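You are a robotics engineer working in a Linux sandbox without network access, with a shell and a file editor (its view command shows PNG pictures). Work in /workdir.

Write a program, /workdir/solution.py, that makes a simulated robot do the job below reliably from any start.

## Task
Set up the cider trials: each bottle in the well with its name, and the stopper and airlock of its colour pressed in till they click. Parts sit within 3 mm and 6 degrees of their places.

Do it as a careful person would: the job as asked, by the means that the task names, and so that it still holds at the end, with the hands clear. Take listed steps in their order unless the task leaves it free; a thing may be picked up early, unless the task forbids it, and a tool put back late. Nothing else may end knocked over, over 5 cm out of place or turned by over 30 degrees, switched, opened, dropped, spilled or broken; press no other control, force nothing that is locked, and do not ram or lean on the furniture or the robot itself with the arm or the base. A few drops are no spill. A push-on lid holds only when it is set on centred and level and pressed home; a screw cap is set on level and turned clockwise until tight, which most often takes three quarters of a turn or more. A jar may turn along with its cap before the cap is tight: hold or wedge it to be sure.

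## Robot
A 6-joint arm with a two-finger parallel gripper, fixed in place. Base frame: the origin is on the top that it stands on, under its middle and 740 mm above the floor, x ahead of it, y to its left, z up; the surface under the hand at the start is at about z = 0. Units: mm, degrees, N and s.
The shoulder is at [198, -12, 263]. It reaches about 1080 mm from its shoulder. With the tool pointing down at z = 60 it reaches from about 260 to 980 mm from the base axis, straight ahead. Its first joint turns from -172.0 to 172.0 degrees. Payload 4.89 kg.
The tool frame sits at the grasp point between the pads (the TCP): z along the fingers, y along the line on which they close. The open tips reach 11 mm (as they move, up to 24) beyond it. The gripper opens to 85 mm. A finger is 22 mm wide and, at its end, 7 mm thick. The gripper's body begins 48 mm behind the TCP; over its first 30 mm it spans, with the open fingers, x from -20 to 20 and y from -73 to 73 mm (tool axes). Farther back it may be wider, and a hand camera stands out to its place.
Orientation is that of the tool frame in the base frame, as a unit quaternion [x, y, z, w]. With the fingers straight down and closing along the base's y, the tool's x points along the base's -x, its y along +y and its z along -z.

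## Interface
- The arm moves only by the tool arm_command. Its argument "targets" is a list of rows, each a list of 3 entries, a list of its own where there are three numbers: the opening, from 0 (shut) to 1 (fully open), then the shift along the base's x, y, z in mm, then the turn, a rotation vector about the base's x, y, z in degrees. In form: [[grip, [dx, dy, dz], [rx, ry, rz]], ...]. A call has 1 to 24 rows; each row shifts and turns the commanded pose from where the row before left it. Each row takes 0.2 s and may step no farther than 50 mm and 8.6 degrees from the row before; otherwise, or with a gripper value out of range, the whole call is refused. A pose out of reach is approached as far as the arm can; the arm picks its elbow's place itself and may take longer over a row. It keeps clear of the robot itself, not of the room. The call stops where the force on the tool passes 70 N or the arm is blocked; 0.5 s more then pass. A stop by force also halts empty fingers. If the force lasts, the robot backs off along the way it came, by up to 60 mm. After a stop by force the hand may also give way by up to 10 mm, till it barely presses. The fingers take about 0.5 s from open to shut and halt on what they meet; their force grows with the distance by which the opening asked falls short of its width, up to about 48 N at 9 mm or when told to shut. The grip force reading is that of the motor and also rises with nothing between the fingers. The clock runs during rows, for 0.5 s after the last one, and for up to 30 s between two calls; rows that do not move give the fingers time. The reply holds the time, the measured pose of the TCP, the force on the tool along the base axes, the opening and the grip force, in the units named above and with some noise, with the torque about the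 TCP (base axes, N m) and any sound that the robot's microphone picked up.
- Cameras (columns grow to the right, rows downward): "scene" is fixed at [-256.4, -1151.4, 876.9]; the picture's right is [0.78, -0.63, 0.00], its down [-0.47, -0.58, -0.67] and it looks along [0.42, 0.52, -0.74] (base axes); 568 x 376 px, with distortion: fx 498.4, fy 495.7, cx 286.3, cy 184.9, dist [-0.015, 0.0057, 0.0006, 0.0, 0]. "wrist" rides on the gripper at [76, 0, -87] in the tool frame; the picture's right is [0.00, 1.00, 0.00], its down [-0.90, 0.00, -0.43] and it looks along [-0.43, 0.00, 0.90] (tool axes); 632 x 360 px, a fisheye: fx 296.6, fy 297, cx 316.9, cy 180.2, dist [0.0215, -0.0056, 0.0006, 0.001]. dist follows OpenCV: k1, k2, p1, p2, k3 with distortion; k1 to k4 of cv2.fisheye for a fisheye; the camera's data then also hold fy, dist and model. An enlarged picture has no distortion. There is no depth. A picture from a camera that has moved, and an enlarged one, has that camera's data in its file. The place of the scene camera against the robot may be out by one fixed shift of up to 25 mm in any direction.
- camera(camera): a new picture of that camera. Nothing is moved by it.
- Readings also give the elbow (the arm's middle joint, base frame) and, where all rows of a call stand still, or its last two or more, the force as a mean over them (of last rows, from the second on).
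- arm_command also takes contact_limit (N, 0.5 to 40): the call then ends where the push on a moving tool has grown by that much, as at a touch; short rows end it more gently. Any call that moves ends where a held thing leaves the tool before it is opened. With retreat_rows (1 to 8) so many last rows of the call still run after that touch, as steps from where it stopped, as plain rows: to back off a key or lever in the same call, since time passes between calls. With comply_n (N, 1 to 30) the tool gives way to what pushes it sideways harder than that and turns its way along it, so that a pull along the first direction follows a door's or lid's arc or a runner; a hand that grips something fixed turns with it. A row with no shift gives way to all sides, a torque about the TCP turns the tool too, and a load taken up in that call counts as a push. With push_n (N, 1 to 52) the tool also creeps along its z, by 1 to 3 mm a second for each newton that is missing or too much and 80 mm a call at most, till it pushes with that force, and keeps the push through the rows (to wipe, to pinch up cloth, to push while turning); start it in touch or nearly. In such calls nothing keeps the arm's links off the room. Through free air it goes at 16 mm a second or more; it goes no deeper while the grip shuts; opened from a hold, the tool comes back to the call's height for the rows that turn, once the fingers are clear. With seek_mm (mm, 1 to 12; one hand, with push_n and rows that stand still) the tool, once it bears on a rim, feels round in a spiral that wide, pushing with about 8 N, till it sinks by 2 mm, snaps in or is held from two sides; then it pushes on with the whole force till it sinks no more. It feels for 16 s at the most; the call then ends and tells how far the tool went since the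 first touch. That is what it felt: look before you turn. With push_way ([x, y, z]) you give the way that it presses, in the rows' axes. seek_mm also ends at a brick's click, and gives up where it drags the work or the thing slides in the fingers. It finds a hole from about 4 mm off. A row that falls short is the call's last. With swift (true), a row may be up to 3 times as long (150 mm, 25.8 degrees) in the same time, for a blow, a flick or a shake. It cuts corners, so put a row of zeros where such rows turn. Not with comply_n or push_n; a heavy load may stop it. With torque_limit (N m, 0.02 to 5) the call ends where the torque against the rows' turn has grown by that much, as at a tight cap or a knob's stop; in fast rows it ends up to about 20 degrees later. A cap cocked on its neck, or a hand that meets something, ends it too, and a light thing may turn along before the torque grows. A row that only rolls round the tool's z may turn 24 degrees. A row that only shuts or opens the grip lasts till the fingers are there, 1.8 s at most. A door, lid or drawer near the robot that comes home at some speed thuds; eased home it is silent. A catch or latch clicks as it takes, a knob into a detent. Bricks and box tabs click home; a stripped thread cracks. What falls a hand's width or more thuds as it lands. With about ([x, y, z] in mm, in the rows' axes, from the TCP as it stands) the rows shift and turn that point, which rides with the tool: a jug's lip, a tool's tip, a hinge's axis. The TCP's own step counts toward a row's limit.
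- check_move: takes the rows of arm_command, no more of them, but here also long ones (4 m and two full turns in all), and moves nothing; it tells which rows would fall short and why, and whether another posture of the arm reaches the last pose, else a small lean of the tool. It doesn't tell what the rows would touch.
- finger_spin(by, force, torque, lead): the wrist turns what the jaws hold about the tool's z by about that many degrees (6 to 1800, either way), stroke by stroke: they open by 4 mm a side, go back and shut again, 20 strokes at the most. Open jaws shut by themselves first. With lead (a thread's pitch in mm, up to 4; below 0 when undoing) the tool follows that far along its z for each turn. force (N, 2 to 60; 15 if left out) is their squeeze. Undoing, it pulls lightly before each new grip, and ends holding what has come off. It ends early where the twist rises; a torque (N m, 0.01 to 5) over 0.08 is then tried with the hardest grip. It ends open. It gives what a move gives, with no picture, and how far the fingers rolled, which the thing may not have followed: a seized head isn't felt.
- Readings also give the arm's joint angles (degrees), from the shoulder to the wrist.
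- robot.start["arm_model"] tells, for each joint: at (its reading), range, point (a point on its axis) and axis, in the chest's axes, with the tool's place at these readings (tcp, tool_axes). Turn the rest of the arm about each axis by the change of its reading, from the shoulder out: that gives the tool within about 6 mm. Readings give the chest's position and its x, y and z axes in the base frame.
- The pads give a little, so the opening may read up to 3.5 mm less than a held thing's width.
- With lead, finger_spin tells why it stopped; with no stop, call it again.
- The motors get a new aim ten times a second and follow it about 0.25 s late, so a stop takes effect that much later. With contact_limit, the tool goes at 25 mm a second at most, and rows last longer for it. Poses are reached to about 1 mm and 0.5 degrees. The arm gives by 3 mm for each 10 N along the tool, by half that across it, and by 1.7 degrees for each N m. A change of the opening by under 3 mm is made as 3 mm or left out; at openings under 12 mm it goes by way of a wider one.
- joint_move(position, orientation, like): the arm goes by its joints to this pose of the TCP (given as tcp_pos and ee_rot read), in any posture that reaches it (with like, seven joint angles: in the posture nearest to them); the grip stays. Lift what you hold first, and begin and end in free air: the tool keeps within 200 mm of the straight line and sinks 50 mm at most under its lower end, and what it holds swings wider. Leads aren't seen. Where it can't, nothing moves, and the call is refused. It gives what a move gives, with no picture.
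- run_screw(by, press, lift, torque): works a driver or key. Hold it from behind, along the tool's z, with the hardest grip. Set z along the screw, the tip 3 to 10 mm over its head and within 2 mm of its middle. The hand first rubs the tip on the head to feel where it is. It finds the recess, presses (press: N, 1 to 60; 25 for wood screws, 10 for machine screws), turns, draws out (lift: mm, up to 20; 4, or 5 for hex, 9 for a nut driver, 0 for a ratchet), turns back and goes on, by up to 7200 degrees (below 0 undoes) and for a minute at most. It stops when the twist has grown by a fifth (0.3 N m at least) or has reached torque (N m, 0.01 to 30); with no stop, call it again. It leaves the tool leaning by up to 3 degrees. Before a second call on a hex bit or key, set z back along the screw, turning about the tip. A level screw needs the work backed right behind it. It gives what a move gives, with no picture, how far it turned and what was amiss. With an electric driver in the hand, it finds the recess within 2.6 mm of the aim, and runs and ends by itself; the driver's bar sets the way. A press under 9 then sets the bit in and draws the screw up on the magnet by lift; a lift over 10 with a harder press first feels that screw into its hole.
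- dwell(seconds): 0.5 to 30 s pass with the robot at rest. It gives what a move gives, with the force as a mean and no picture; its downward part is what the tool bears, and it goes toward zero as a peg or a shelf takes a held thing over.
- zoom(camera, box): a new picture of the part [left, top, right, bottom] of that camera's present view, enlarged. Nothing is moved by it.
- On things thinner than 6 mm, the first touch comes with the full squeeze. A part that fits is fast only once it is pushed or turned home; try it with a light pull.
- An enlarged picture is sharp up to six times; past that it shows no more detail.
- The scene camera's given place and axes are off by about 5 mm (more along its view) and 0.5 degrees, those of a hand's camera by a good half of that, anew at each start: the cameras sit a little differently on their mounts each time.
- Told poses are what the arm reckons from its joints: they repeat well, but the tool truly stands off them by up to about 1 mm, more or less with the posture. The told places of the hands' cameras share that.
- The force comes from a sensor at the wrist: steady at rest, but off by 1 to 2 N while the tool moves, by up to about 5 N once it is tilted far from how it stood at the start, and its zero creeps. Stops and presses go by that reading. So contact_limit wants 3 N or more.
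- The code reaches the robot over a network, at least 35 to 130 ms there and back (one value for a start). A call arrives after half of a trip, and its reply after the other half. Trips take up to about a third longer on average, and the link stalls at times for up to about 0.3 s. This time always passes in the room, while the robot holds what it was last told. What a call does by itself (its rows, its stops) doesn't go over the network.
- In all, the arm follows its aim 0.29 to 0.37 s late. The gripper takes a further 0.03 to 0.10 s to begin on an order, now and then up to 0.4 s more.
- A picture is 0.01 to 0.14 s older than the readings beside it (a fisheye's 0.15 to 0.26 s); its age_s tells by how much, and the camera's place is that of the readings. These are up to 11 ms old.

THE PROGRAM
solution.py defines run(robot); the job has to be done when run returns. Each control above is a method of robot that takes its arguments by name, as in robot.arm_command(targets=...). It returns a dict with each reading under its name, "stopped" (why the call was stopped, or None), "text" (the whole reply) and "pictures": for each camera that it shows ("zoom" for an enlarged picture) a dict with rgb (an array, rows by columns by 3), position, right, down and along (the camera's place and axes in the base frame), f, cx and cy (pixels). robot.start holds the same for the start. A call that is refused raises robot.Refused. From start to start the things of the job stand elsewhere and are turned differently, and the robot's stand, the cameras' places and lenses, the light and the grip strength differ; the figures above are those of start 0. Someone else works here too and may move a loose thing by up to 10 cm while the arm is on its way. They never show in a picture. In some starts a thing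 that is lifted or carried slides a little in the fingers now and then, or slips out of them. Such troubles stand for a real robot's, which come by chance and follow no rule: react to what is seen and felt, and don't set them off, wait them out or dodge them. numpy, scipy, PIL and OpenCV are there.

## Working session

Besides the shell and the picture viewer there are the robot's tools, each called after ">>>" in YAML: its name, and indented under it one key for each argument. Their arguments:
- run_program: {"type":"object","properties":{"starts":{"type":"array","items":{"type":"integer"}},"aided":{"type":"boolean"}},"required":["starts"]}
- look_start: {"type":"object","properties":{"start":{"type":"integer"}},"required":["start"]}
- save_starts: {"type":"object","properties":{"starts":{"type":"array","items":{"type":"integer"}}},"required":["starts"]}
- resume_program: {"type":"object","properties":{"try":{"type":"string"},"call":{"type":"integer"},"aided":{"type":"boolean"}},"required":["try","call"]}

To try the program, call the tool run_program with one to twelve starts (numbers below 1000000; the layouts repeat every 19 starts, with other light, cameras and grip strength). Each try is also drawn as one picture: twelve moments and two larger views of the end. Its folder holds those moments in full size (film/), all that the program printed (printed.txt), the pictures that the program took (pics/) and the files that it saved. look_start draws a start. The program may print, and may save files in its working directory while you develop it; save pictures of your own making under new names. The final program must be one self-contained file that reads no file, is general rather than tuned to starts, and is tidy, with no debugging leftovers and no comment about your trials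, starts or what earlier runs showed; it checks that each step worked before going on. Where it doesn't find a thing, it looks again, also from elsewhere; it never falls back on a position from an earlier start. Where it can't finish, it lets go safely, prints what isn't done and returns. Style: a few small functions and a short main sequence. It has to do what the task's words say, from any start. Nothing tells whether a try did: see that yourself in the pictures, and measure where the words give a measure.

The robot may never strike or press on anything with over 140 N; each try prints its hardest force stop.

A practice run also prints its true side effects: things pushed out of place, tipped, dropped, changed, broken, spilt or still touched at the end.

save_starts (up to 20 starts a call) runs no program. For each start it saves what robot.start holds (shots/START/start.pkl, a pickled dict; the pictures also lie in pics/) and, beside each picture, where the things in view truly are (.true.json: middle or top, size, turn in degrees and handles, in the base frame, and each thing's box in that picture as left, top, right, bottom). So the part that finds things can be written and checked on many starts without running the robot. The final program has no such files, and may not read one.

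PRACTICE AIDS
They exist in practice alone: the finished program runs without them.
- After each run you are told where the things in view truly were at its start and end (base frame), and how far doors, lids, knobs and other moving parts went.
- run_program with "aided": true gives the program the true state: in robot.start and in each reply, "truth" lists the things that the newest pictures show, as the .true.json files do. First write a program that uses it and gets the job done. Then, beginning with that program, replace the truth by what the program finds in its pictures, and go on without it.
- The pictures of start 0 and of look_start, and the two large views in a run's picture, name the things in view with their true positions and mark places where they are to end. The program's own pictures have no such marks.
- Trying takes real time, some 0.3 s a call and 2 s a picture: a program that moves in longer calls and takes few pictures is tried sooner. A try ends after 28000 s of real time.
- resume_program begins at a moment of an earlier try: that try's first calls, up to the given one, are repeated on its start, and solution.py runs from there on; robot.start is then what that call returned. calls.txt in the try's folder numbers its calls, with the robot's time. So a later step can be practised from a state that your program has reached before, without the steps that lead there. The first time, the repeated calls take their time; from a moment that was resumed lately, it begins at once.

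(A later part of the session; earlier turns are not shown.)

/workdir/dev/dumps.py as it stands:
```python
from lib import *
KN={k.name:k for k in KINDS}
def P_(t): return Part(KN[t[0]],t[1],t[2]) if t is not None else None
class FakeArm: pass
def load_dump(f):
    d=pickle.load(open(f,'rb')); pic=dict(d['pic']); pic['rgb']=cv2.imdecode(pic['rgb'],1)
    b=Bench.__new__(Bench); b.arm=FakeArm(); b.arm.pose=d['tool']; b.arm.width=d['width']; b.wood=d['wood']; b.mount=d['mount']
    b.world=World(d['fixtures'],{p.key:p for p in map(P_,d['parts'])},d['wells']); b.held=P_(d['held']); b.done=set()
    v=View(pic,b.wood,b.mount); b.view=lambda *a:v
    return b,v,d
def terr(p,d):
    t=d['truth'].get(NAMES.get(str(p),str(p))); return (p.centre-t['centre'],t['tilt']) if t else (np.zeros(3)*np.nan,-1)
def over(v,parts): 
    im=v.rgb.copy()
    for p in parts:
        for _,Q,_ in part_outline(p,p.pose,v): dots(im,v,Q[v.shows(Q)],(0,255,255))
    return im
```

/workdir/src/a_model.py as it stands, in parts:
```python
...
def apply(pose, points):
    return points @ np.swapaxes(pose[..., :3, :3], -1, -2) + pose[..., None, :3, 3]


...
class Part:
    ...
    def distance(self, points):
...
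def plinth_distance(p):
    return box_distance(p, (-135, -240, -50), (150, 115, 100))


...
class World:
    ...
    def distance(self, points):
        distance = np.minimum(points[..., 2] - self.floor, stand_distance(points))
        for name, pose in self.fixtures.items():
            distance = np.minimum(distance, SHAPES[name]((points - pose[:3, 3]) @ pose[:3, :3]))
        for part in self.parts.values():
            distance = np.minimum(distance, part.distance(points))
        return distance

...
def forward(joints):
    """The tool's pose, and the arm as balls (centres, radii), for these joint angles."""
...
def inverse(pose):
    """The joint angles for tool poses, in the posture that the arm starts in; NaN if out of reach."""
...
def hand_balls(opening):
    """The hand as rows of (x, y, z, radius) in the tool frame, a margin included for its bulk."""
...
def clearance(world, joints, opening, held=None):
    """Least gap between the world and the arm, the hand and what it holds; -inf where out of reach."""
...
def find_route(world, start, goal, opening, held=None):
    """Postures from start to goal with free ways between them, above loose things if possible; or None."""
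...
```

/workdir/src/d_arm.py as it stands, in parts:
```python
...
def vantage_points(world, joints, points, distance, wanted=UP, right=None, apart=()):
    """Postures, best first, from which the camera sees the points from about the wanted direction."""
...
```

```bash
cd /workdir; python3 dev/summ.py '035*' | grep -v -E "find_part (red|green|yellow) bottle 0\.[45]|measure_seat|done=False" | cut -c1-200; p(){ awk -v a=$2 -v b=$3 '{n=substr($1,2)+0; if (n>=a && n<=b && $1 ~ /^\[/) print}' runs/$1/trace.txt | cut -c1-240; echo; }; tail -6 runs/035_start59/trace.txt | cut -c1-260; grep -B7 -A3 "hand was stopped" runs/035_start51/trace.txt | head -14 | cut -c1-260
```

```text
== 035_start50 snaps 6 Fsnap [19, 21, 29, 28, 29, 37]
   [35 83s]   held [ 5.7  0.2  2.4  0.  -1.3 -0.1] sup0.80 w28.3 g36.6  at[ 160.2 -641.9  128.7] tilt1
   [245 450s]   held [-1.1  0.9  1.6 -0.1 -5.9  0.2] sup0.90 w31.7 g32.8  at[ 157.8 -460.3  225.7] tilt6
   [256 482s]     cmd {SEEK} [135.2, -463.5, 178.9] F [-1.2, -2.2, 8.1] w 31.7 32.3   went: [-0.9, 5.2, 1.0]
   [266 493s]     cmd {} [99.7, -482.1, 156.5] F [-1.5, 0.6, -0.5] w 47.6 0.0  stopped in row 4: the arm was blocked the wrist leant on something, up to 45 N
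   [268 499s]     cmd {} [167.4, -538.8, 467.6] F [-0.1, 0.5, -0.9] w 47.6 0.1   the wrist leant on something, up to 11 N
== 035_start51 snaps 6 Fsnap [28, -2, 17, 31, 31, 32]
   [87 176s] best_transfer green stopper NONE 
   [87 176s] best_transfer green stopper NONE 
   [87 176s] best_transfer green stopper c39 w18+16 phi100 tilt56 ASIDE (3.7s)
   [96 202s]   held [0. 0. 0. 0. 0. 0.] sup0.00 w15.0 g11.7  at[ 396.3 -370.1   58.1] tilt90
   [97 204s] put_down TROUBLE the hand was stopped
   [162 322s]   has_moved green airlock True 0.0  at[  81.6 -655.5   18. ] tilt92
   [177 354s] best_transfer green stopper NONE 
   [177 354s] best_transfer green stopper NONE 
   [177 354s] best_transfer green stopper c47 w18+16 phi120 tilt64 ASIDE (3.8s)
   [188 383s]   held [0. 0. 0. 0. 0. 0.] sup0.26 w13.9 g12.1  at[ 396.2 -210.8   58.5] tilt90
   [198 398s] best_transfer green stopper c43 w28+16 phi-60 tilt28 ASIDE 
   [218 442s]   has_moved green airlock True 0.12  at[  81.7 -656.4   16.2] tilt89
   [331 650s]   held [ 6.4  0.5  2.2 -0.1  2.   0.1] sup0.87 w31.6 g38.0  at[ 255.8 -361.2  220.6] tilt2
== 035_start52 snaps 6 Fsnap [26, -2, 13, 31, -2, -1]
   [57 125s]   held [-4.2 -0.8  1.7  0.   1.4 -0.1] sup0.61 w28.5 g33.0  at[ 468.  -320.5  130.8] tilt1
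== 035_start53 snaps 6 Fsnap [32, 18, -1, 25, 1, 8]
   [213 391s]   held [-0.5 -1.   1.   0.   5.8  0. ] sup0.78 w31.9 g29.1  at[ 307.6 -449.3  226.7] tilt5
== 035_start54 snaps 6 Fsnap [29, 29, 20, 27, 40, -4]
   [89 181s] best_transfer green stopper c35 w28+16 phi40 tilt24 ASIDE 
   [272 481s] sight_part green airlock moved[-0.2  1.4 -0.3] sup0.49 at[ 524.8 -307.   178.7] tilt0 
== 035_start55 snaps 6 Fsnap [18, 24, 19, 28, 31, 20]
   [48 104s]   has_moved yellow airlock True 0.17  at[ 739.1 -626.7   16.3] tilt89
== 035_start56 snaps 6 Fsnap [17, 29, -2, 27, 32, 24]
   [52 111s] best_transfer yellow airlock c27 w34+16 phi50 tilt2 ASIDE (6.6s)
   [179 344s] pick TROUBLE the fingers didn't get hold of it
== 035_start58 snaps 6 Fsnap [-1, 30, 25, 23, -2, 33]
   [87 180s]   has_moved green airlock True 0.19  at[ 126.  -785.8   17.1] tilt90
   [111 241s] pick TROUBLE the fingers didn't get hold of it
   [116 247s]   has_moved green stopper True 0.0  at[ 376.3 -686.2   13.4] tilt0
   [179 367s] best_transfer green stopper NONE 
   [179 367s] best_transfer green stopper NONE 
   [179 367s] best_transfer green stopper c46 w18+16 phi120 tilt61 ASIDE 
   [197 409s] best_transfer green stopper c39 w28+16 phi40 tilt49 ASIDE 
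   [206 432s]   held [-0.9  0.1  0.9 -0.   4.4  0. ] sup0.45 w24.4 g8.3  at[ 398.2 -278.9   57.4] tilt4
   [260 530s]     cmd {SEEK} [243.1, -600.5, 196.8] F [-2.5, 2.9, 1.9] w 32.0 25.2  SANK went: [-0.7, -1.1, -14.7]
   [326 656s] sight_part green airlock moved[ 1.3  0.5 -0.1] sup0.48 at[ 257.4 -589.1  178.7] tilt0 
== 035_start59 snaps 6 Fsnap [0, 28, 21, 32, 25, -7]
   [31 73s] best_transfer yellow airlock c29 w31+16 phi-80 tilt80 ASIDE 
   [211 400s]     cmd {SEEK} [197.1, -505.8, 193.9] F [-0.5, 1.5, 5.0] w 31.6 24.8  SANK went: [-1.2, -2.5, -16.4]
   [279 512s]     cmd {} [206.8, -399.2, 625.2] F [-0.2, 1.3, 0.5] w 47.2 0.0   out of reach, approached as far as the arm can: row 18 (row 18: the arm would meet the robot'
   [279 512s] check_rack TROUBLE the arm was stopped on its way
== 035_start61 snaps 6 Fsnap [29, 17, 19, 28, 22, 22]
   [67 151s] sight_part yellow bottle moved[ 0.7 -4.2 -0.9] sup0.45 at[ 256.8 -504.9   74.8] tilt0 
   [259 474s] sight_part green airlock moved[ 0.5  1.  -0.3] sup0.48 at[ 256.5 -589.8  178.8] tilt0 
== 035_start67 snaps 6 Fsnap [23, 0, 27, 20, 24, 28]
   [187 377s]     cmd {SEEK} [194.7, -503.5, 197.6] F [-1.5, -1.7, 10.0] w 32.0 38.1   went: [-1.4, 4.4, 0.9]
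   [199 391s] best_transfer yellow airlock NONE 
   [199 391s] best_transfer yellow airlock NONE 
   [205 418s] shove  (3.8s)
   [210 424s]   has_moved yellow airlock True 0.21  at[ 254.6 -556.9   20.9] tilt96
   [234 478s]   held [-3.2 -1.1  4.1 -0.6 -3.6  0.8] sup0.75 w33.6 g30.1  at[ 200.3 -305.5  226.7] tilt4
== 035_start68 snaps 6 Fsnap [19, -1, 31, 32, 22, 37]
   [90 182s] best_transfer green stopper c34 w28+16 phi30 tilt20 ASIDE (3.3s)
   [165 318s] pick TROUBLE the fingers didn't get hold of it
   [170 324s] find_part green stopper 0.00 
   [185 356s] best_transfer green stopper NONE 
   [185 356s] best_transfer green stopper NONE 
   [185 356s] best_transfer green stopper c43 w18+16 phi110 tilt69 ASIDE 
   [205 399s] best_transfer green stopper c45 w28+16 phi40 tilt48 ASIDE 
   [214 422s]   held [-0.1  0.7  0.8  0.   2.  -0. ] sup0.47 w24.5 g10.3  at[ 476.1 -567.7   56.2] tilt2
   [315 581s] best_transfer red airlock NONE 
   [315 581s] best_transfer red airlock NONE 
   [321 605s] shove  (3.7s)
   [337 636s]   held [-5.2 -1.5  0.2  0.  -2.7 -0.1] sup0.93 w31.6 g40.6  at[ 397.2 -179.1  221.9] tilt3
[277 507s] insert True 
[278 507s] sight_part red airlock moved[-1.   0.3  0.3] sup0.80 at[ 203.  -310.8  179.5] tilt0 
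[278 507s] install red airlock done=True
 (7.0s)
[279 512s]     cmd {} [206.8, -399.2, 625.2] F [-0.2, 1.3, 0.5] w 47.2 0.0   out of reach, approached as far as the arm can: row 18 (row 18: the arm would meet the robot's body; short by 35.0 mm and 5.0 degrees)
[279 512s] check_rack TROUBLE the arm was stopped on its way
[87 176s] best_transfer green stopper c39 w18+16 phi100 tilt56 ASIDE (3.7s)
[90 191s] sight_part green stopper moved[-0.6 -0.4  0.7] sup0.86 at[ 261.6 -647.2   18.1] tilt157 
[92 195s]     cmd {'contact_limit': 8.0} [254.0, -653.1, 41.3] F [2.2, -0.4, -0.9] w 34.3 0.0   
[94 198s] pick w15.0 g11.6 F[ 2.3  0.1 -1.7] 
[95 202s] hover c12 
[96 202s]   held [0. 0. 0. 0. 0. 0.] sup0.00 w15.0 g11.7  at[ 396.3 -370.1   58.1] tilt90
[97 204s]     cmd {} [414.5, -370.4, 61.9] F [-0.2, 0.2, -0.1] w 11.2 0.1  stopped in row 2: the held thing left the tool 
[97 204s] put_down TROUBLE the hand was stopped
[97 204s] install TROUBLE the hand was stopped
[108 224s] find_part red airlock 0.71 at[ 392.2 -567.    16.1] tilt88 
[108 224s] find_part yellow airlock 0.76 at[ 117.6 -407.5   16.2] tilt87 
[108 224s] find_part green airlock 0.75 at[  81.6 -655.5   18. ] tilt92 
```

```bash
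cd /workdir && export PYTHONPATH=dev:$PYTHONPATH OPENBLAS_NUM_THREADS=1; p(){ awk -v a=$2 -v b=$3 '{n=substr($1,2)+0; if (n>=a && n<=b && $1 ~ /^\[/) print}' runs/$1/trace.txt | cut -c1-240; echo; }; p 035_start50 232 272; ls runs/035_start50/film runs/035_start50/d2[4-6]*; cat > /tmp/e.py <<'EOF'
from dumps import *
b,v,d=load_dump(sorted(glob.glob('/workdir/runs/035_start50/d*_sight.pkl'))[-4]); W=b.world
T=d['tool']; q=inverse(T); print(T,q); tool,c,r=forward(q)
names=['fore']*9+['wrist']+['elbow']*3+['upper']*3+['w1','knee-','knee+','hub-','hub+']
for n,ci,ri in zip(names,c,r): print(n,ci,ri,'world',(W.distance(ci[None])-ri).round(1),'plinth',(plinth_distance(ci[None])-ri).round(1))
print(W.fixtures['rack'][:3,3], clearance(W,q[None],47))
EOF
python3 /tmp/e.py
```

```text
[236 422s] find_part red airlock 0.88 at[ 310.2 -577.    16.7] tilt90 
[236 422s] best_transfer red airlock c41 w31+16 phi-110 tilt22 
[239 430s] sight_part red airlock moved[ 1.2  0.4 -0.5] sup0.91 at[ 311.5 -576.5   16.2] tilt89 
[241 435s]     cmd {'contact_limit': 8.0} [310.9, -574.0, 35.1] F [-0.5, 0.9, 0.7] w 47.6 0.0   
[243 438s] pick w31.7 g32.8 F[-0.5  1.3 -0.1] 
[244 450s] hover c21 (7.2s)
[245 450s]   held [-1.1  0.9  1.6 -0.1 -5.9  0.2] sup0.90 w31.7 g32.8  at[ 157.8 -460.3  225.7] tilt6
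[245 450s] measure_seat [0. 0. 0.] sup0.00 
[249 458s]     cmd {'contact_limit': 8.0} [136.7, -468.6, 203.5] F [-1.1, 0.7, -0.9] w 31.7 32.4   
[250 458s]   held [-0.3 -0.   0.5  0.  -1.5  0. ] sup0.89 w31.7 g32.4  at[ 156.2 -459.7  206. ] tilt2
[250 458s] measure_seat [0. 0. 0.] sup0.00 
[254 463s]     cmd {'contact_limit': 8.0} [136.3, -468.6, 192.2] F [-1.4, 0.3, 0.4] w 31.7 32.8  stopped in row 1: TOUCH 
[255 464s]     cmd {'contact_limit': 8.0} [136.2, -468.8, 191.7] F [-1.6, 0.0, -1.3] w 31.7 32.5  stopped in row 1: TOUCH 
[256 482s]     cmd {'push_n': 14, 'seek_mm': 5, 'push_way': [0, 0, -1]} [135.2, -463.5, 178.9] F [-1.2, -2.2, 8.1] w 31.7 32.3   the tool went since the first touch: [-0.9, 5.2, 1.0]
[256 482s] enter True left[-1.2  5.3  3. ] F[-1.5  0.3  6.4] 
[263 489s]     cmd {} [135.8, -462.8, 175.8] F [-1.5, -5.3, 36.9] w 31.7 32.8 snap  
[266 493s]     cmd {} [99.7, -482.1, 156.5] F [-1.5, 0.6, -0.5] w 47.6 0.0  stopped in row 4: the arm was blocked the wrist leant on something, up to 45 N
[266 493s] insert True (8.7s)
[267 493s] sight_part red airlock moved[-0.5 -0.7  0.7] sup0.82 at[ 154.8 -460.8  179.2] tilt0 
[267 493s] install red airlock done=True
[268 499s]     cmd {} [167.4, -538.8, 467.6] F [-0.1, 0.5, -0.9] w 47.6 0.1   the wrist leant on something, up to 11 N
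[270 501s] sight_part red airlock moved[-0.5 -0.1 -0.2] sup0.51 at[ 154.8 -460.2  178.3] tilt0 
[271 501s] sight_part yellow airlock moved[0.4 0.5 0.1] sup0.71 at[ 155.7 -549.6  178.3] tilt0 
[272 501s] sight_part green airlock moved[-0.5  0.9 -0.1] sup0.50 at[ 154.9 -639.2  177.8] tilt0 
[272 501s] check_rack 9 

runs/035_start50/d245_held.pkl
runs/035_start50/d250_held.pkl
runs/035_start50/d267_sight.pkl

runs/035_start50/film:
00_0s.png
01_24s.png
02_61s.png
03_86s.png
04_110s.png
05_135s.png
06_174s.png
07_212s.png
08_269s.png
09_337s.png
10_399s.png
11_501s.png
[[  -0.39    0.46    0.8    99.7 ]
 [  -0.2    -0.89    0.41 -482.1 ]
 [   0.9     0.      0.44  156.5 ]
 [   0.      0.      0.      1.  ]] [-117.66   65.7    74.59   19.51   58.92  -17.09]
fore [-125.22 -368.52  407.76] 42.0 world [117.7] plinth [291.5]
fore [-136.85 -390.7   377.6 ] 42.0 world [141.8] plinth [273.9]
fore [-148.48 -412.89  347.45] 42.0 world [166.2] plinth [260.2]
fore [-160.1  -435.08  317.29] 42.0 world [190.7] plinth [251.1]
fore [-171.73 -457.26  287.14] 42.0 world [215.3] plinth [247.1]
fore [-183.36 -479.45  256.99] 42.0 world [215.] plinth [248.4]
fore [-194.98 -501.63  226.83] 42.0 world [184.8] plinth [254.9]
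fore [-206.61 -523.82  196.68] 42.0 world [154.7] plinth [266.3]
fore [-218.24 -546.01  166.53] 42.0 world [124.5] plinth [282.]
wrist [-236.06 -564.94  136.37] 68.0 world [68.4] plinth [274.2]
elbow [-106.51 -350.04  437.91] 72.0 world [66.4] plinth [283.4]
elbow [ -48.94 -380.22  437.91] 72.0 world [98.4] plinth [293.8]
elbow [   8.64 -410.39  437.91] 72.0 world [143.3] plinth [306.4]
upper [  29.41 -355.68  411.67] 56.0 world [119.9] plinth [276.4]
upper [  56.37 -304.21  385.44] 56.0 world [97.5] plinth [236.6]
upper [  83.34 -252.75  359.2 ] 56.0 world [91.4] plinth [203.5]
w1 [-178.49 -595.11  136.37] 47.0 world [89.4] plinth [312.6]
knee- [-121.65 -635.3   151.84] 48.0 world [103.8] plinth [350.7]
knee+ [-106.69 -606.75   97.71] 46.0 world [51.7] plinth [320.7]
hub- [-108.   -589.24   42.57] 50.0 world [-7.4] plinth [299.2]
hub+ [ -57.68 -563.28   70.17] 46.0 world [24.2] plinth [277.3]
[ 155.14 -549.58   -0.78] [-13.43]
```

```bash
cd /workdir && export PYTHONPATH=dev:$PYTHONPATH OPENBLAS_NUM_THREADS=1; grep -h "out of reach" runs/0[123]*/trace.txt | cut -c1-260 | head; cat > /tmp/e.py <<'EOF'
from dumps import *
b,v,d=load_dump('/workdir/runs/035_start59/d278_sight.pkl'); W=b.world; q0=inverse(d['tool']); rack=W.fixtures['rack']
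P=vantage_points(W,q0,apply(rack, np.array([[0, 0, 230.0]])), 330, wanted=rack[:3, :3] @ (0, -1, 1), right=-rack[:3, 0])
for j in P[:6]:
    r=find_route(W,q0,j,47.2)
    if r is not None: break
print(np.array(r)); print(forward(np.array(r))[0][:,:3,3])
names=['fore']*9+['wrist']+['elbow']*3+['upper']*3+['w1','knee-','knee+','hub-','hub+']
for a,b_ in zip(r,r[1:]):
  for q in np.linspace(a,b_,14):
    tool,c,rad=forward(q); B=hand_balls(47.2); H=apply(tool,B[:,:3]); D=np.linalg.norm(H[:,None]-c[:16],axis=-1)-rad[:16]-B[:,3:]
    i,k=np.unravel_index(D.argmin(),D.shape); print(q,tool[:3,3],round(D.min(),1),i,names[k],k)
EOF
python3 /tmp/e.py | sed -n 1,40p
```

```text
out of reach, approached as far as the arm can: row 3 (row 3: the arm would meet the robot's body; short by 13.0 mm and 0.0 
out of reach, approached as far as the arm can: row 3 (row 3: the arm would meet the robot's 
[373 948s]     cmd {} [172.6, 61.5, 303.3] F [-0.8, 0.8, 1.4] w 72.0 0.0   out of reach, approached as far as the arm can: row 7 (row 7: the arm would meet the robot's body; short by 21.0 mm and 3.0 degrees)
[291 568s]     cmd {} [153.9, -385.1, 650.1] F [-0.1, 0.2, 0.5] w 44.4 0.0   out of reach, approached as far as the arm can: row 19 (row 19: the arm would meet the robot's body; short by 36.0 mm and 7.0 degrees)
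[279 512s]     cmd {} [206.8, -399.2, 625.2] F [-0.2, 1.3, 0.5] w 47.2 0.0   out of reach, approached as far as the arm can: row 18 (row 18: the arm would meet the robot's body; short by 35.0 mm and 5.0 degrees)
[[-57.64  47.75  85.02  40.12 124.2    1.7 ]
 [-57.64  44.22  84.47  36.04 124.2    1.7 ]
 [-59.28  -0.71  85.91  54.2  101.32 -57.54]
 [-99.72  -4.84  63.58  55.32  75.76 -90.89]
 [-99.72 -12.37  96.99  81.19  75.76 -90.89]]
[[ 271.2  -337.1   191.9 ]
 [ 271.2  -337.1   231.9 ]
 [ 312.57 -255.75  465.83]
 [ 185.76 -412.18  649.77]
 [ 185.76 -412.18  474.77]]
[-57.64  47.75  85.02  40.12 124.2    1.7 ] [ 271.2 -337.1  191.9] 33.5 0 fore 7
[-57.64  47.48  84.98  39.81 124.2    1.7 ] [ 271.25 -337.18  194.97] 33.2 0 fore 7
[-57.64  47.21  84.93  39.49 124.2    1.7 ] [ 271.29 -337.25  198.04] 32.8 0 fore 7
[-57.64  46.94  84.89  39.18 124.2    1.7 ] [ 271.33 -337.3   201.11] 32.4 0 fore 7
[-57.64  46.67  84.85  38.87 124.2    1.7 ] [ 271.35 -337.34  204.19] 32.0 0 fore 7
[-57.64  46.39  84.81  38.55 124.2    1.7 ] [ 271.37 -337.37  207.26] 31.6 0 fore 7
[-57.64  46.12  84.77  38.24 124.2    1.7 ] [ 271.38 -337.38  210.34] 31.3 0 fore 7
[-57.64  45.85  84.72  37.93 124.2    1.7 ] [ 271.38 -337.38  213.42] 30.9 0 fore 7
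[-57.64  45.58  84.68  37.61 124.2    1.7 ] [ 271.37 -337.37  216.5 ] 30.5 0 fore 7
[-57.64  45.31  84.64  37.3  124.2    1.7 ] [ 271.35 -337.34  219.58] 30.1 0 fore 7
[-57.64  45.03  84.6   36.98 124.2    1.7 ] [ 271.33 -337.3   222.66] 29.8 0 fore 7
[-57.64  44.76  84.56  36.67 124.2    1.7 ] [ 271.29 -337.25  225.74] 29.4 0 fore 7
[-57.64  44.49  84.51  36.36 124.2    1.7 ] [ 271.25 -337.18  228.82] 29.0 0 fore 7
[-57.64  44.22  84.47  36.04 124.2    1.7 ] [ 271.2 -337.1  231.9] 28.6 0 fore 7
[-57.64  44.22  84.47  36.04 124.2    1.7 ] [ 271.2 -337.1  231.9] 28.6 0 fore 7
[-57.77  40.76  84.58  37.44 122.44  -2.86] [ 275.17 -333.4   250.73] 28.9 0 fore 7
[-57.89  37.31  84.69  38.84 120.68  -7.42] [ 279.   -329.22  269.25] 29.6 0 fore 7
[-58.02  33.85  84.8   40.23 118.92 -11.97] [ 282.69 -324.6   287.5 ] 30.9 0 fore 7
[-58.15  30.4   84.92  41.63 117.16 -16.53] [ 286.27 -319.57  305.52] 32.8 0 fore 7
[-58.27  26.94  85.03  43.03 115.4  -21.09] [ 289.74 -314.15  323.37] 32.8 0 wrist 9
[-58.4   23.48  85.14  44.42 113.64 -25.64] [ 293.11 -308.35  341.1 ] 32.9 0 wrist 9
[-58.52  20.03  85.25  45.82 111.88 -30.2 ] [ 296.37 -302.17  358.76] 33.6 0 wrist 9
[-58.65  16.57  85.36  47.22 110.12 -34.75] [ 299.5  -295.59  376.41] 34.8 0 wrist 9
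[-58.78  13.12  85.47  48.61 108.36 -39.31] [ 302.5  -288.6   394.09] 36.5 0 wrist 9
[-58.9    9.66  85.58  50.01 106.6  -43.87] [ 305.33 -281.17  411.84] 38.9 0 wrist 9
[-59.03   6.21  85.69  51.41 104.84 -48.42] [ 307.98 -273.24  429.7 ] 41.8 0 wrist 9
[-59.15   2.75  85.8   52.81 103.08 -52.98] [ 310.41 -264.79  447.69] 45.2 0 wrist 9
[-59.28  -0.71  85.91  54.2  101.32 -57.54] [ 312.57 -255.75  465.83] 49.2 0 wrist 9
[-59.28  -0.71  85.91  54.2  101.32 -57.54] [ 312.57 -255.75  465.83] 49.2 0 wrist 9
[-62.39  -1.02  84.19  54.29  99.36 -60.1 ] [ 307.86 -269.7   477.17] 53.7 0 wrist 9
```

```bash
cd /workdir; ls; wc -l src/*; cat src/a_model.py
```

```text
__pycache__
dev
pics
runs
shots
solution.py
src
start0
  393 src/a_model.py
  278 src/b_vision.py
  184 src/c_fit.py
  114 src/d_arm.py
  116 src/e_plan.py
  157 src/f_look.py
  330 src/g_job.py
 1572 total
"""Set up the cider trials: bottles into their wells, then the stoppers, then the airlocks.

Every part is a solid of revolution.  It is found by its colour and outline in pictures of the
hand camera, taken with a grasp that suits both its place and its seat, measured again in the
fingers, and put in by touch.  Units are mm, degrees and N; poses are 4 x 4 matrices.
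"""
import copy
import itertools
from collections import Counter
from contextlib import suppress
from dataclasses import dataclass, replace
from functools import lru_cache, partial

import cv2
import numpy as np
from scipy.spatial.transform import Rotation

# ---------------------------------------------------------------- the things of the job

COLOURS = ("red", "yellow", "green")
UP = np.array([0.0, 0.0, 1.0])

TABLE_FRONT = -430.0      # in the frame of the rack, as the wells and plates are
RACK_TOP, WELL_FLOOR, WELL_RADIUS, RIM_RADIUS = 36.0, 8.0, 29.0, 34.0
WELLS = (-90.0, 0.0, 90.0)
PLATE_OFFSET, PLATE_HALF, PLATE_TOP = -53.0, (36.0, 13.0), 36.3
BOARD_HALF, BOARD_TOP = (85.0, 50.0), 6.0
BOSSES = [(x, *boss) for x in (-55.0, 0.0, 55.0)       # x, y, height, radius, radius of its hole
          for boss in ((25.0, 26.0, 12.0, 4.7), (-28.0, 12.0, 13.0, 9.5))]
LEAFLET_HALF_WIDTH, LEAFLET_HEIGHT, LEAFLET_LEAN, LEAFLET_DEPTH = 210.0, 265.0, 134.0, 195.0


@dataclass(frozen=True)
class Kind:
    """A solid of revolution, measured along its axis from its middle."""
    name: str
    pieces: tuple       # convex pieces from the bottom up: (is coloured, (height, radius), ...)
    hole: tuple         # (height, radius) of the dark opening in its top, if it has one
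    holds: tuple        # stretches by which it can be pinched: (radius, from height, to height)
    seat: float         # height of its middle above the table when it is home
    entry: float        # how far it goes into its seat

    @property
    def rings(self):
        return np.array([ring for piece in self.pieces for ring in piece[1:]])

    @property
    def half_length(self):
        return self.rings[-1, 0]


BOTTLE = Kind("bottle",
              ((False, (-67.5, 26), (-65.5, 28), (-57.5, 28)),
               (True, (-57.5, 28.1), (6.5, 28.1)),
               (False, (6.5, 28), (14, 28), (27, 24), (42, 12.8)),
               (False, (42, 12.7), (59.5, 12.7)),
               (False, (59.5, 14.2), (66.5, 14.2), (67.5, 13.2))),
              hole=(66.5, 9.0), holds=((14.2, 59.5, 66.5), (28.1, -40, 10)), seat=75.5, entry=28.0)
STOPPER = Kind("stopper",
               ((True, (-13, 7.5), (-9, 8.6), (1, 8.9)),
                (True, (1, 14.2), (12, 14.2), (13, 13.2))),
               hole=(11.5, 4.1), holds=((14.2, 1, 12), (8.9, -12, 1)), seat=142.0, entry=14.0)
AIRLOCK = Kind("airlock",
               ((True, (-42, 2.7), (-40.5, 3.85), (-24, 3.85)),
                (True, (-24, 7), (-16, 15.5), (30, 15.5)),
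                (True, (30, 16.9), (40, 16.9), (42, 15.3))),
               hole=(), holds=((15.5, -16, 29), (16.9, 30, 40)), seat=179.0, entry=18.0)
KINDS = (BOTTLE, STOPPER, AIRLOCK)
LABEL = BOTTLE.pieces[1][1][0], BOTTLE.pieces[1][2][0]      # heights of its lower and upper edge


class Trouble(Exception):
    """A step did not work out."""


# ---------------------------------------------------------------- geometry

def unit(v):
    return v / np.maximum(np.linalg.norm(v, axis=-1, keepdims=True), 1e-9)


def angle(a, b):
    return np.degrees(np.arccos(np.clip(np.sum(unit(a) * unit(b), -1), -1, 1)))


def heading(degrees):
    a = np.radians(degrees)
    return np.stack([np.cos(a), np.sin(a), np.zeros_like(a)], -1)


def frame(origin, z, x=(0.8, 0.6, 0.001)):
    """The pose with this origin and z axis whose x axis is nearest to x."""
    origin, z, x = np.broadcast_arrays(origin, unit(np.asarray(z, float)), x)
    y = unit(np.cross(z, x))
    pose = np.zeros(z.shape[:-1] + (4, 4))
    pose[..., :3, :] = np.stack([np.cross(y, z), y, z, origin], -1)
    pose[..., 3, 3] = 1
    return pose


def turned(rotvec):
    pose = np.tile(np.eye(4), np.shape(rotvec)[:-1] + (1, 1))
    pose[..., :3, :3] = Rotation.from_rotvec(rotvec, degrees=True).as_matrix()
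    return pose


def shifted(pose, shift):
    shift = np.asarray(shift, float)
    moved = pose + np.zeros(shift.shape[:-1] + (1, 1))
    moved[..., :3, 3] += shift
    return moved


def apply(pose, points):
    return points @ np.swapaxes(pose[..., :3, :3], -1, -2) + pose[..., None, :3, 3]


def grid(*axes):
    return np.stack(np.meshgrid(*axes, indexing="ij"), -1).reshape(-1, len(axes)).astype(float)


def circle(radius, centre, count=16):
    return radius * heading(np.arange(count) * 360 / count) + centre


@lru_cache
def piece_points(piece):
    return np.vstack([circle(radius, height * UP, 48) for height, radius in piece[1:]])


def box_distance(points, low, high):
    out = np.maximum(np.subtract(low, points), points - high)
    return np.linalg.norm(np.maximum(out, 0), axis=-1) + np.minimum(out.max(-1), 0)


def round_distance(height, radial, rings):
    """Distance to a convex solid of revolution, from cylinder coordinates."""
    heights, radii = np.transpose(rings)
    along = np.maximum(heights[0] - height, height - heights[-1])
    across = radial - np.interp(height, heights, radii)
    return np.hypot(np.maximum(along, 0), np.maximum(across, 0)) + np.minimum(np.maximum(along, across), 0)


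@dataclass(frozen=True, eq=False)
class Part:
    """A bottle, stopper or airlock; the z axis of its pose points from its foot to its top."""
    kind: Kind
    colour: str
    pose: np.ndarray

    def __str__(self):
        return f"{self.colour} {self.kind.name}"

    @property
    def key(self):
        return self.kind, self.colour

    @property
    def centre(self):
        return self.pose[:3, 3]

    @property
    def axis(self):
        return self.pose[:3, 2]

    def at(self, pose):
        return replace(self, pose=pose)

    def surface(self):
        heights = np.linspace(-1, 1, int(self.kind.half_length / 6) + 2) * self.kind.half_length
        radii = np.interp(heights, *self.kind.rings.T)
        return apply(self.pose, np.vstack([circle(r, h * UP, 8) for h, r in zip(heights, radii)]))

    def distance(self, points):
        offset = points - self.centre
        span = np.linalg.norm(offset, axis=-1)
        distance = span - self.kind.half_length - 8
        near = distance < 80
        height = offset[near] @ self.axis
        radial = np.sqrt(np.maximum(span[near] ** 2 - height ** 2, 0))
        distance[near] = np.min([round_distance(height, radial, p[1:]) for p in self.kind.pieces], 0)
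        return distance


def room_distance(p):
    """The wall, its shelf and the corner where the jars are kept, in the frame of the screwed-down rack."""
    shelf = box_distance(p, (-1500, 285, 600), (-180, 500, 930))
    jars = box_distance(p, (-900, 280, -50), (-385, 500, 130))
    return np.minimum.reduce([420 - p[..., 1], shelf, jars])


def rack_distance(p):
    block = box_distance(p, (-135, -70, -50), (135, 45, RACK_TOP))
    flange = box_distance(p, (-150, -70, -50), (150, 45, 6))
    from_well = np.hypot(np.min([abs(p[..., 0] - x) for x in WELLS], 0), p[..., 1])
    well = np.minimum(WELL_RADIUS - from_well, p[..., 2] - WELL_FLOOR)
    return np.minimum.reduce([np.maximum(block, well), flange, room_distance(p)])


def board_distance(p):
    distance = box_distance(p, (*np.negative(BOARD_HALF), -50), (*BOARD_HALF, BOARD_TOP))
    near = distance < 60
    bosses = [round_distance(p[near, 2], np.hypot(p[near, 0] - x, p[near, 1] - y), ((-50, radius), (top, radius)))
              for x, y, top, radius, _ in BOSSES]
    distance[near] = np.min([distance[near], *bosses], 0)
    return distance


def leaflet_distance(p):
    """The leaflet leans back towards +y from its front edge."""
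    face = (p[..., 2] * LEAFLET_LEAN - p[..., 1] * LEAFLET_HEIGHT) / np.hypot(LEAFLET_LEAN, LEAFLET_HEIGHT)
    box = box_distance(p, (-LEAFLET_HALF_WIDTH, 0, -50), (LEAFLET_HALF_WIDTH, LEAFLET_DEPTH, LEAFLET_HEIGHT))
    return np.maximum(face, box) - 4


def plinth_distance(p):
    return box_distance(p, (-135, -240, -50), (150, 115, 100))


def stand_distance(p):
    return np.minimum(plinth_distance(p), np.hypot(p[..., 0] + 85, p[..., 1] + 175) - 38)


SHAPES = {"rack": rack_distance, "board": board_distance, "leaflet": leaflet_distance}


@dataclass(frozen=True)
class World:
    """What is known to stand on the table."""
    fixtures: dict      # poses by name
    parts: dict         # parts by key
    wells: dict         # place of each colour's well along the rack
    floor: float = 0.0

    def home(self, kind, colour):
        well = apply(self.fixtures["rack"], np.array([[self.wells[colour], 0, kind.seat]]))[0]
        return Part(kind, colour, frame(well, UP))

    def changed(self, add=(), drop=()):
        parts = {**self.parts, **{part.key: part for part in add}}
        gone = [part.key for part in drop]
        return replace(self, parts={key: part for key, part in parts.items() if key not in gone})

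    def distance(self, points):
        distance = np.minimum(points[..., 2] - self.floor, stand_distance(points))
        for name, pose in self.fixtures.items():
            distance = np.minimum(distance, SHAPES[name]((points - pose[:3, 3]) @ pose[:3, :3]))
        for part in self.parts.values():
            distance = np.minimum(distance, part.distance(points))
        return distance

    def hides(self, points, eye):
        """Whether something stands between the eye and each of the points."""
        steps = np.array([5, 10, 16, 24, 33, 45, 60, 80, 100, 125, 150, 180, 210, 240])[:, None]
        sight = (eye - points)[..., None, :]
        reach = np.minimum(steps, np.linalg.norm(sight, axis=-1, keepdims=True))
        return (self.distance(points[..., None, :] + reach * unit(sight)) < 0).any(-1)


# ---------------------------------------------------------------- the arm's shape and reach

SHOULDER = np.array([60.0, 0.0, 263.0])
UPPER_ARM, FOREARM, SIDE_OFFSET, WRIST_LINK, TOOL_LENGTH = 425.0, 392.0, 134.0, 100.0, 242.0
JOINT_RANGE = np.array([[-165, -60, 8, -60, 20, -170], [165, 108, 157, 255, 140, 170]], float)
CAMERA = frame(np.array([76.0, 0.0, -87.0]), (-0.43, 0.0, 0.903), (0.0, 1.0, 0.0))
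TIP, FULL_OPENING = 24.0, 85.0
CRUISE_HEIGHT, LIFTS = 130.0, (0, 40, 80, 125, 175, 230, 300)


def forward(joints):
    """The tool's pose, and the arm as balls (centres, radii), for these joint angles."""
    q = np.radians(np.moveaxis(joints, -1, 0))[..., None]
    out = heading(joints[..., 0])
    side = np.cross(UP, out)
    pitch = q[1] + q[2] - q[3]
    elbow = SHOULDER + UPPER_ARM * (np.sin(q[1]) * out + np.cos(q[1]) * UP)
    wrist = elbow + FOREARM * (np.sin(q[1] + q[2]) * out + np.cos(q[1] + q[2]) * UP)
    link = np.cos(pitch) * out - np.sin(pitch) * UP
    z = np.cos(q[4]) * side + np.sin(q[4]) * np.cross(side, link)
    x = -np.cos(q[5]) * link - np.sin(q[5]) * np.cross(z, link)
    knee = wrist + SIDE_OFFSET * side
    hub = knee + WRIST_LINK * link
    balls = [(elbow + (wrist - elbow) * t + 7 * side, 42) for t in np.linspace(0.1, 0.9, 9)] + [(wrist, 68)]
    balls += [(elbow + y * side, 72) for y in (15, 80, 145)]
    balls += [(elbow + (SHOULDER - elbow) * t + 138 * side, 56) for t in (0.15, 0.3, 0.45)]
    balls += [(wrist + 65 * side, 47), (knee - 18 * link, 48), (knee + 45 * link, 46),
              (hub - 18 * z, 50), (hub + 45 * z, 46)]
    centres, radii = zip(*balls)
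    return frame(hub + TOOL_LENGTH * z, z, x), np.stack(centres, -2), np.array(radii, float)


def inverse(pose):
    """The joint angles for tool poses, in the posture that the arm starts in; NaN if out of reach."""
    x, y, z, tcp = np.moveaxis(pose[..., :3, :], -1, 0)
    hub = tcp - TOOL_LENGTH * z - SHOULDER
    with np.errstate(invalid="ignore"):
        pan = np.arctan2(hub[..., 1], hub[..., 0]) - np.arcsin(SIDE_OFFSET / np.hypot(hub[..., 0], hub[..., 1]))
        out = heading(np.degrees(pan))
        pitch = np.arctan2(-np.sum(z * out, -1), -z[..., 2])
        link = np.cos(pitch)[..., None] * out - np.sin(pitch)[..., None] * UP
        wrist = hub - WRIST_LINK * link
        ahead, height = np.sum(wrist * out, -1), wrist[..., 2]
        bend = np.arccos((ahead ** 2 + height ** 2 - UPPER_ARM ** 2 - FOREARM ** 2) / (2 * UPPER_ARM * FOREARM))
        lift = np.arctan2(ahead, height) - np.arctan2(FOREARM * np.sin(bend), UPPER_ARM + FOREARM * np.cos(bend))
        swing = np.arccos(np.sum(z * np.cross(UP, out), -1))
    roll = np.arctan2(np.sum(y * link, -1), -np.sum(x * link, -1))
    joints = np.degrees(np.stack([pan, lift, bend, lift + bend - pitch, swing, roll], -1))
    valid = np.all((joints > JOINT_RANGE[0]) & (joints < JOINT_RANGE[1]), -1) & (ahead > 140)
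    return np.where(valid[..., None], joints, np.nan)


def tip_reach(opening):
    return np.interp(opening, (28, 42, 56, FULL_OPENING), (TIP, 23, 20.5, 11))


def hand_balls(opening):
    """The hand as rows of (x, y, z, radius) in the tool frame, a margin included for its bulk."""
    inner, tip = opening / 2, tip_reach(opening)
    finger = np.vstack([grid((-11, -4, 4, 11), (inner, inner + 7.5), tip - np.array([0, 8, 18, 28, 37]), [0]),
                        grid((-7, 7), [inner + 13], tip - np.array([6, 18, 30]), [0]),
                        grid((-6, 6), [inner + 15], [tip - 48], [15]),
                        [[0, inner / 2 + 38, -48, 15], [0, inner / 5 + 52, -70, 15], [0, 20, -72, 26]]])
    body = [[82, 0, -97, 28], [55, 0, -112, 14], [0, 0, -105, 42], [0, 0, -135, 42], [0, 0, -165, 44],
            [-38, 0, -92, 20], [-38, 0, -115, 20]]
    return np.vstack([body, finger, finger * (1, -1, 1, 1)])


def finger_hulls(opening):
    """Corners of the convex bodies by which the hand blocks its camera's view."""
    inner, tip = opening / 2, tip_reach(opening)
    pad = np.vstack([grid((-12, 12), (inner - 0.7, inner + 9), (tip + 1, tip - 40)),
                     grid((-9, 9), [inner + 16], (tip - 4, tip - 40))])
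    links = np.vstack([grid((-21, 21), (inner - 2, inner + 30), [tip - 38]), grid((-21, 21), (4, inner / 2 + 55), [-55])])
    palm = grid((-21, 21), (0, 30), (-47, -55))
    return [body * (1, side, 1) for body in (pad, links, palm) for side in (-1, 1)]


def clearance(world, joints, opening, held=None):
    """Least gap between the world and the arm, the hand and what it holds; -inf where out of reach."""
    gaps = np.full(joints.shape[:-1], -np.inf)
    valid = ~np.isnan(joints[..., 0])
    tool, centres, radii = forward(joints[valid])
    balls = hand_balls(opening)
    if held is not None:
        balls = np.vstack([balls, np.pad(held.surface(), ((0, 0), (0, 1)))])
    hand = apply(tool, balls[:, :3])
    camera_to_forearm = (np.linalg.norm(hand[:, :1] - centres, axis=-1) - radii)[:, :10].min(-1) - 33
    links = np.minimum(world.distance(centres) - 6, plinth_distance(centres) - 35) - radii
    gaps[valid] = np.minimum.reduce([(world.distance(hand) - balls[:, 3]).min(-1), camera_to_forearm, links.min(-1)])
    return gaps


def raised(joints, lift):
    """The posture with the hand higher by about this much, leaning as before."""
    pose = forward(joints)[0]
    inward = unit((SHOULDER - pose[:3, 3]) * (1, 1, 0))
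    options = inverse(shifted(pose, lift * UP + np.outer((0, 25, 50, 100, 160, -50, -100), inward)))
    return next((q for q in options if not np.isnan(q[0])), joints)


def detours(world, start, goal, opening, held, margin):
    """Free postures beside the straight way from start to goal, the nearest first."""
    random = np.random.default_rng(0)
    postures = np.linspace(start, goal, 500) + random.normal(size=(500, 6)) * (18, 20, 28, 40, 25, 20)
    postures = inverse(forward(postures)[0])
    postures = postures[clearance(world, postures, opening, held) > margin + 8]
    return postures[np.argsort(sum(np.linalg.norm(postures - end, axis=1) for end in (start, goal)))[:60]]


def find_route(world, start, goal, opening, held=None):
    """Postures from start to goal with free ways between them, above loose things if possible; or None."""
    def free(a, b, floor=0):
        way = np.linspace(a, b, int(np.abs(b - a).max() / 1.5) + 2)
        from_ends = np.abs(way[:, None] - (start, goal)).max(-1)
        least, above = np.minimum((ends - 3 + from_ends).min(1), margin), replace(world, floor=floor)
        return all(np.all(clearance(above, way[::n], opening, held) >= least[::n]) for n in (8, 1))

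    def top(postures):
        heights = forward(np.array(postures))[0][:, 2, 3]
        return heights.max() + 0.1 * heights.sum()

    ends = clearance(world, np.array([start, goal]), opening, held)
    for floor, margin in ((CRUISE_HEIGHT if held is None else RACK_TOP, 22), (0, 22), (0, 8)):
        ups, downs = ([q for q in (raised(end, lift) for lift in LIFTS) if free(q, q, floor) and free(end, q)][:5]
                      for end in (start, goal))
        for up, down in sorted(itertools.product(ups, downs), key=top):
            if free(up, down, floor):
                return [start, up, down, goal]
        for middle in detours(world, ups[-1], downs[-1], opening, held, margin) if ups and downs else ():
            up, down = (next((q for q in side[::-2] if free(q, middle, floor)), None) for side in (ups, downs))
            if up is not None and down is not None:
                return [start, up, middle, down, goal]
    return None
```

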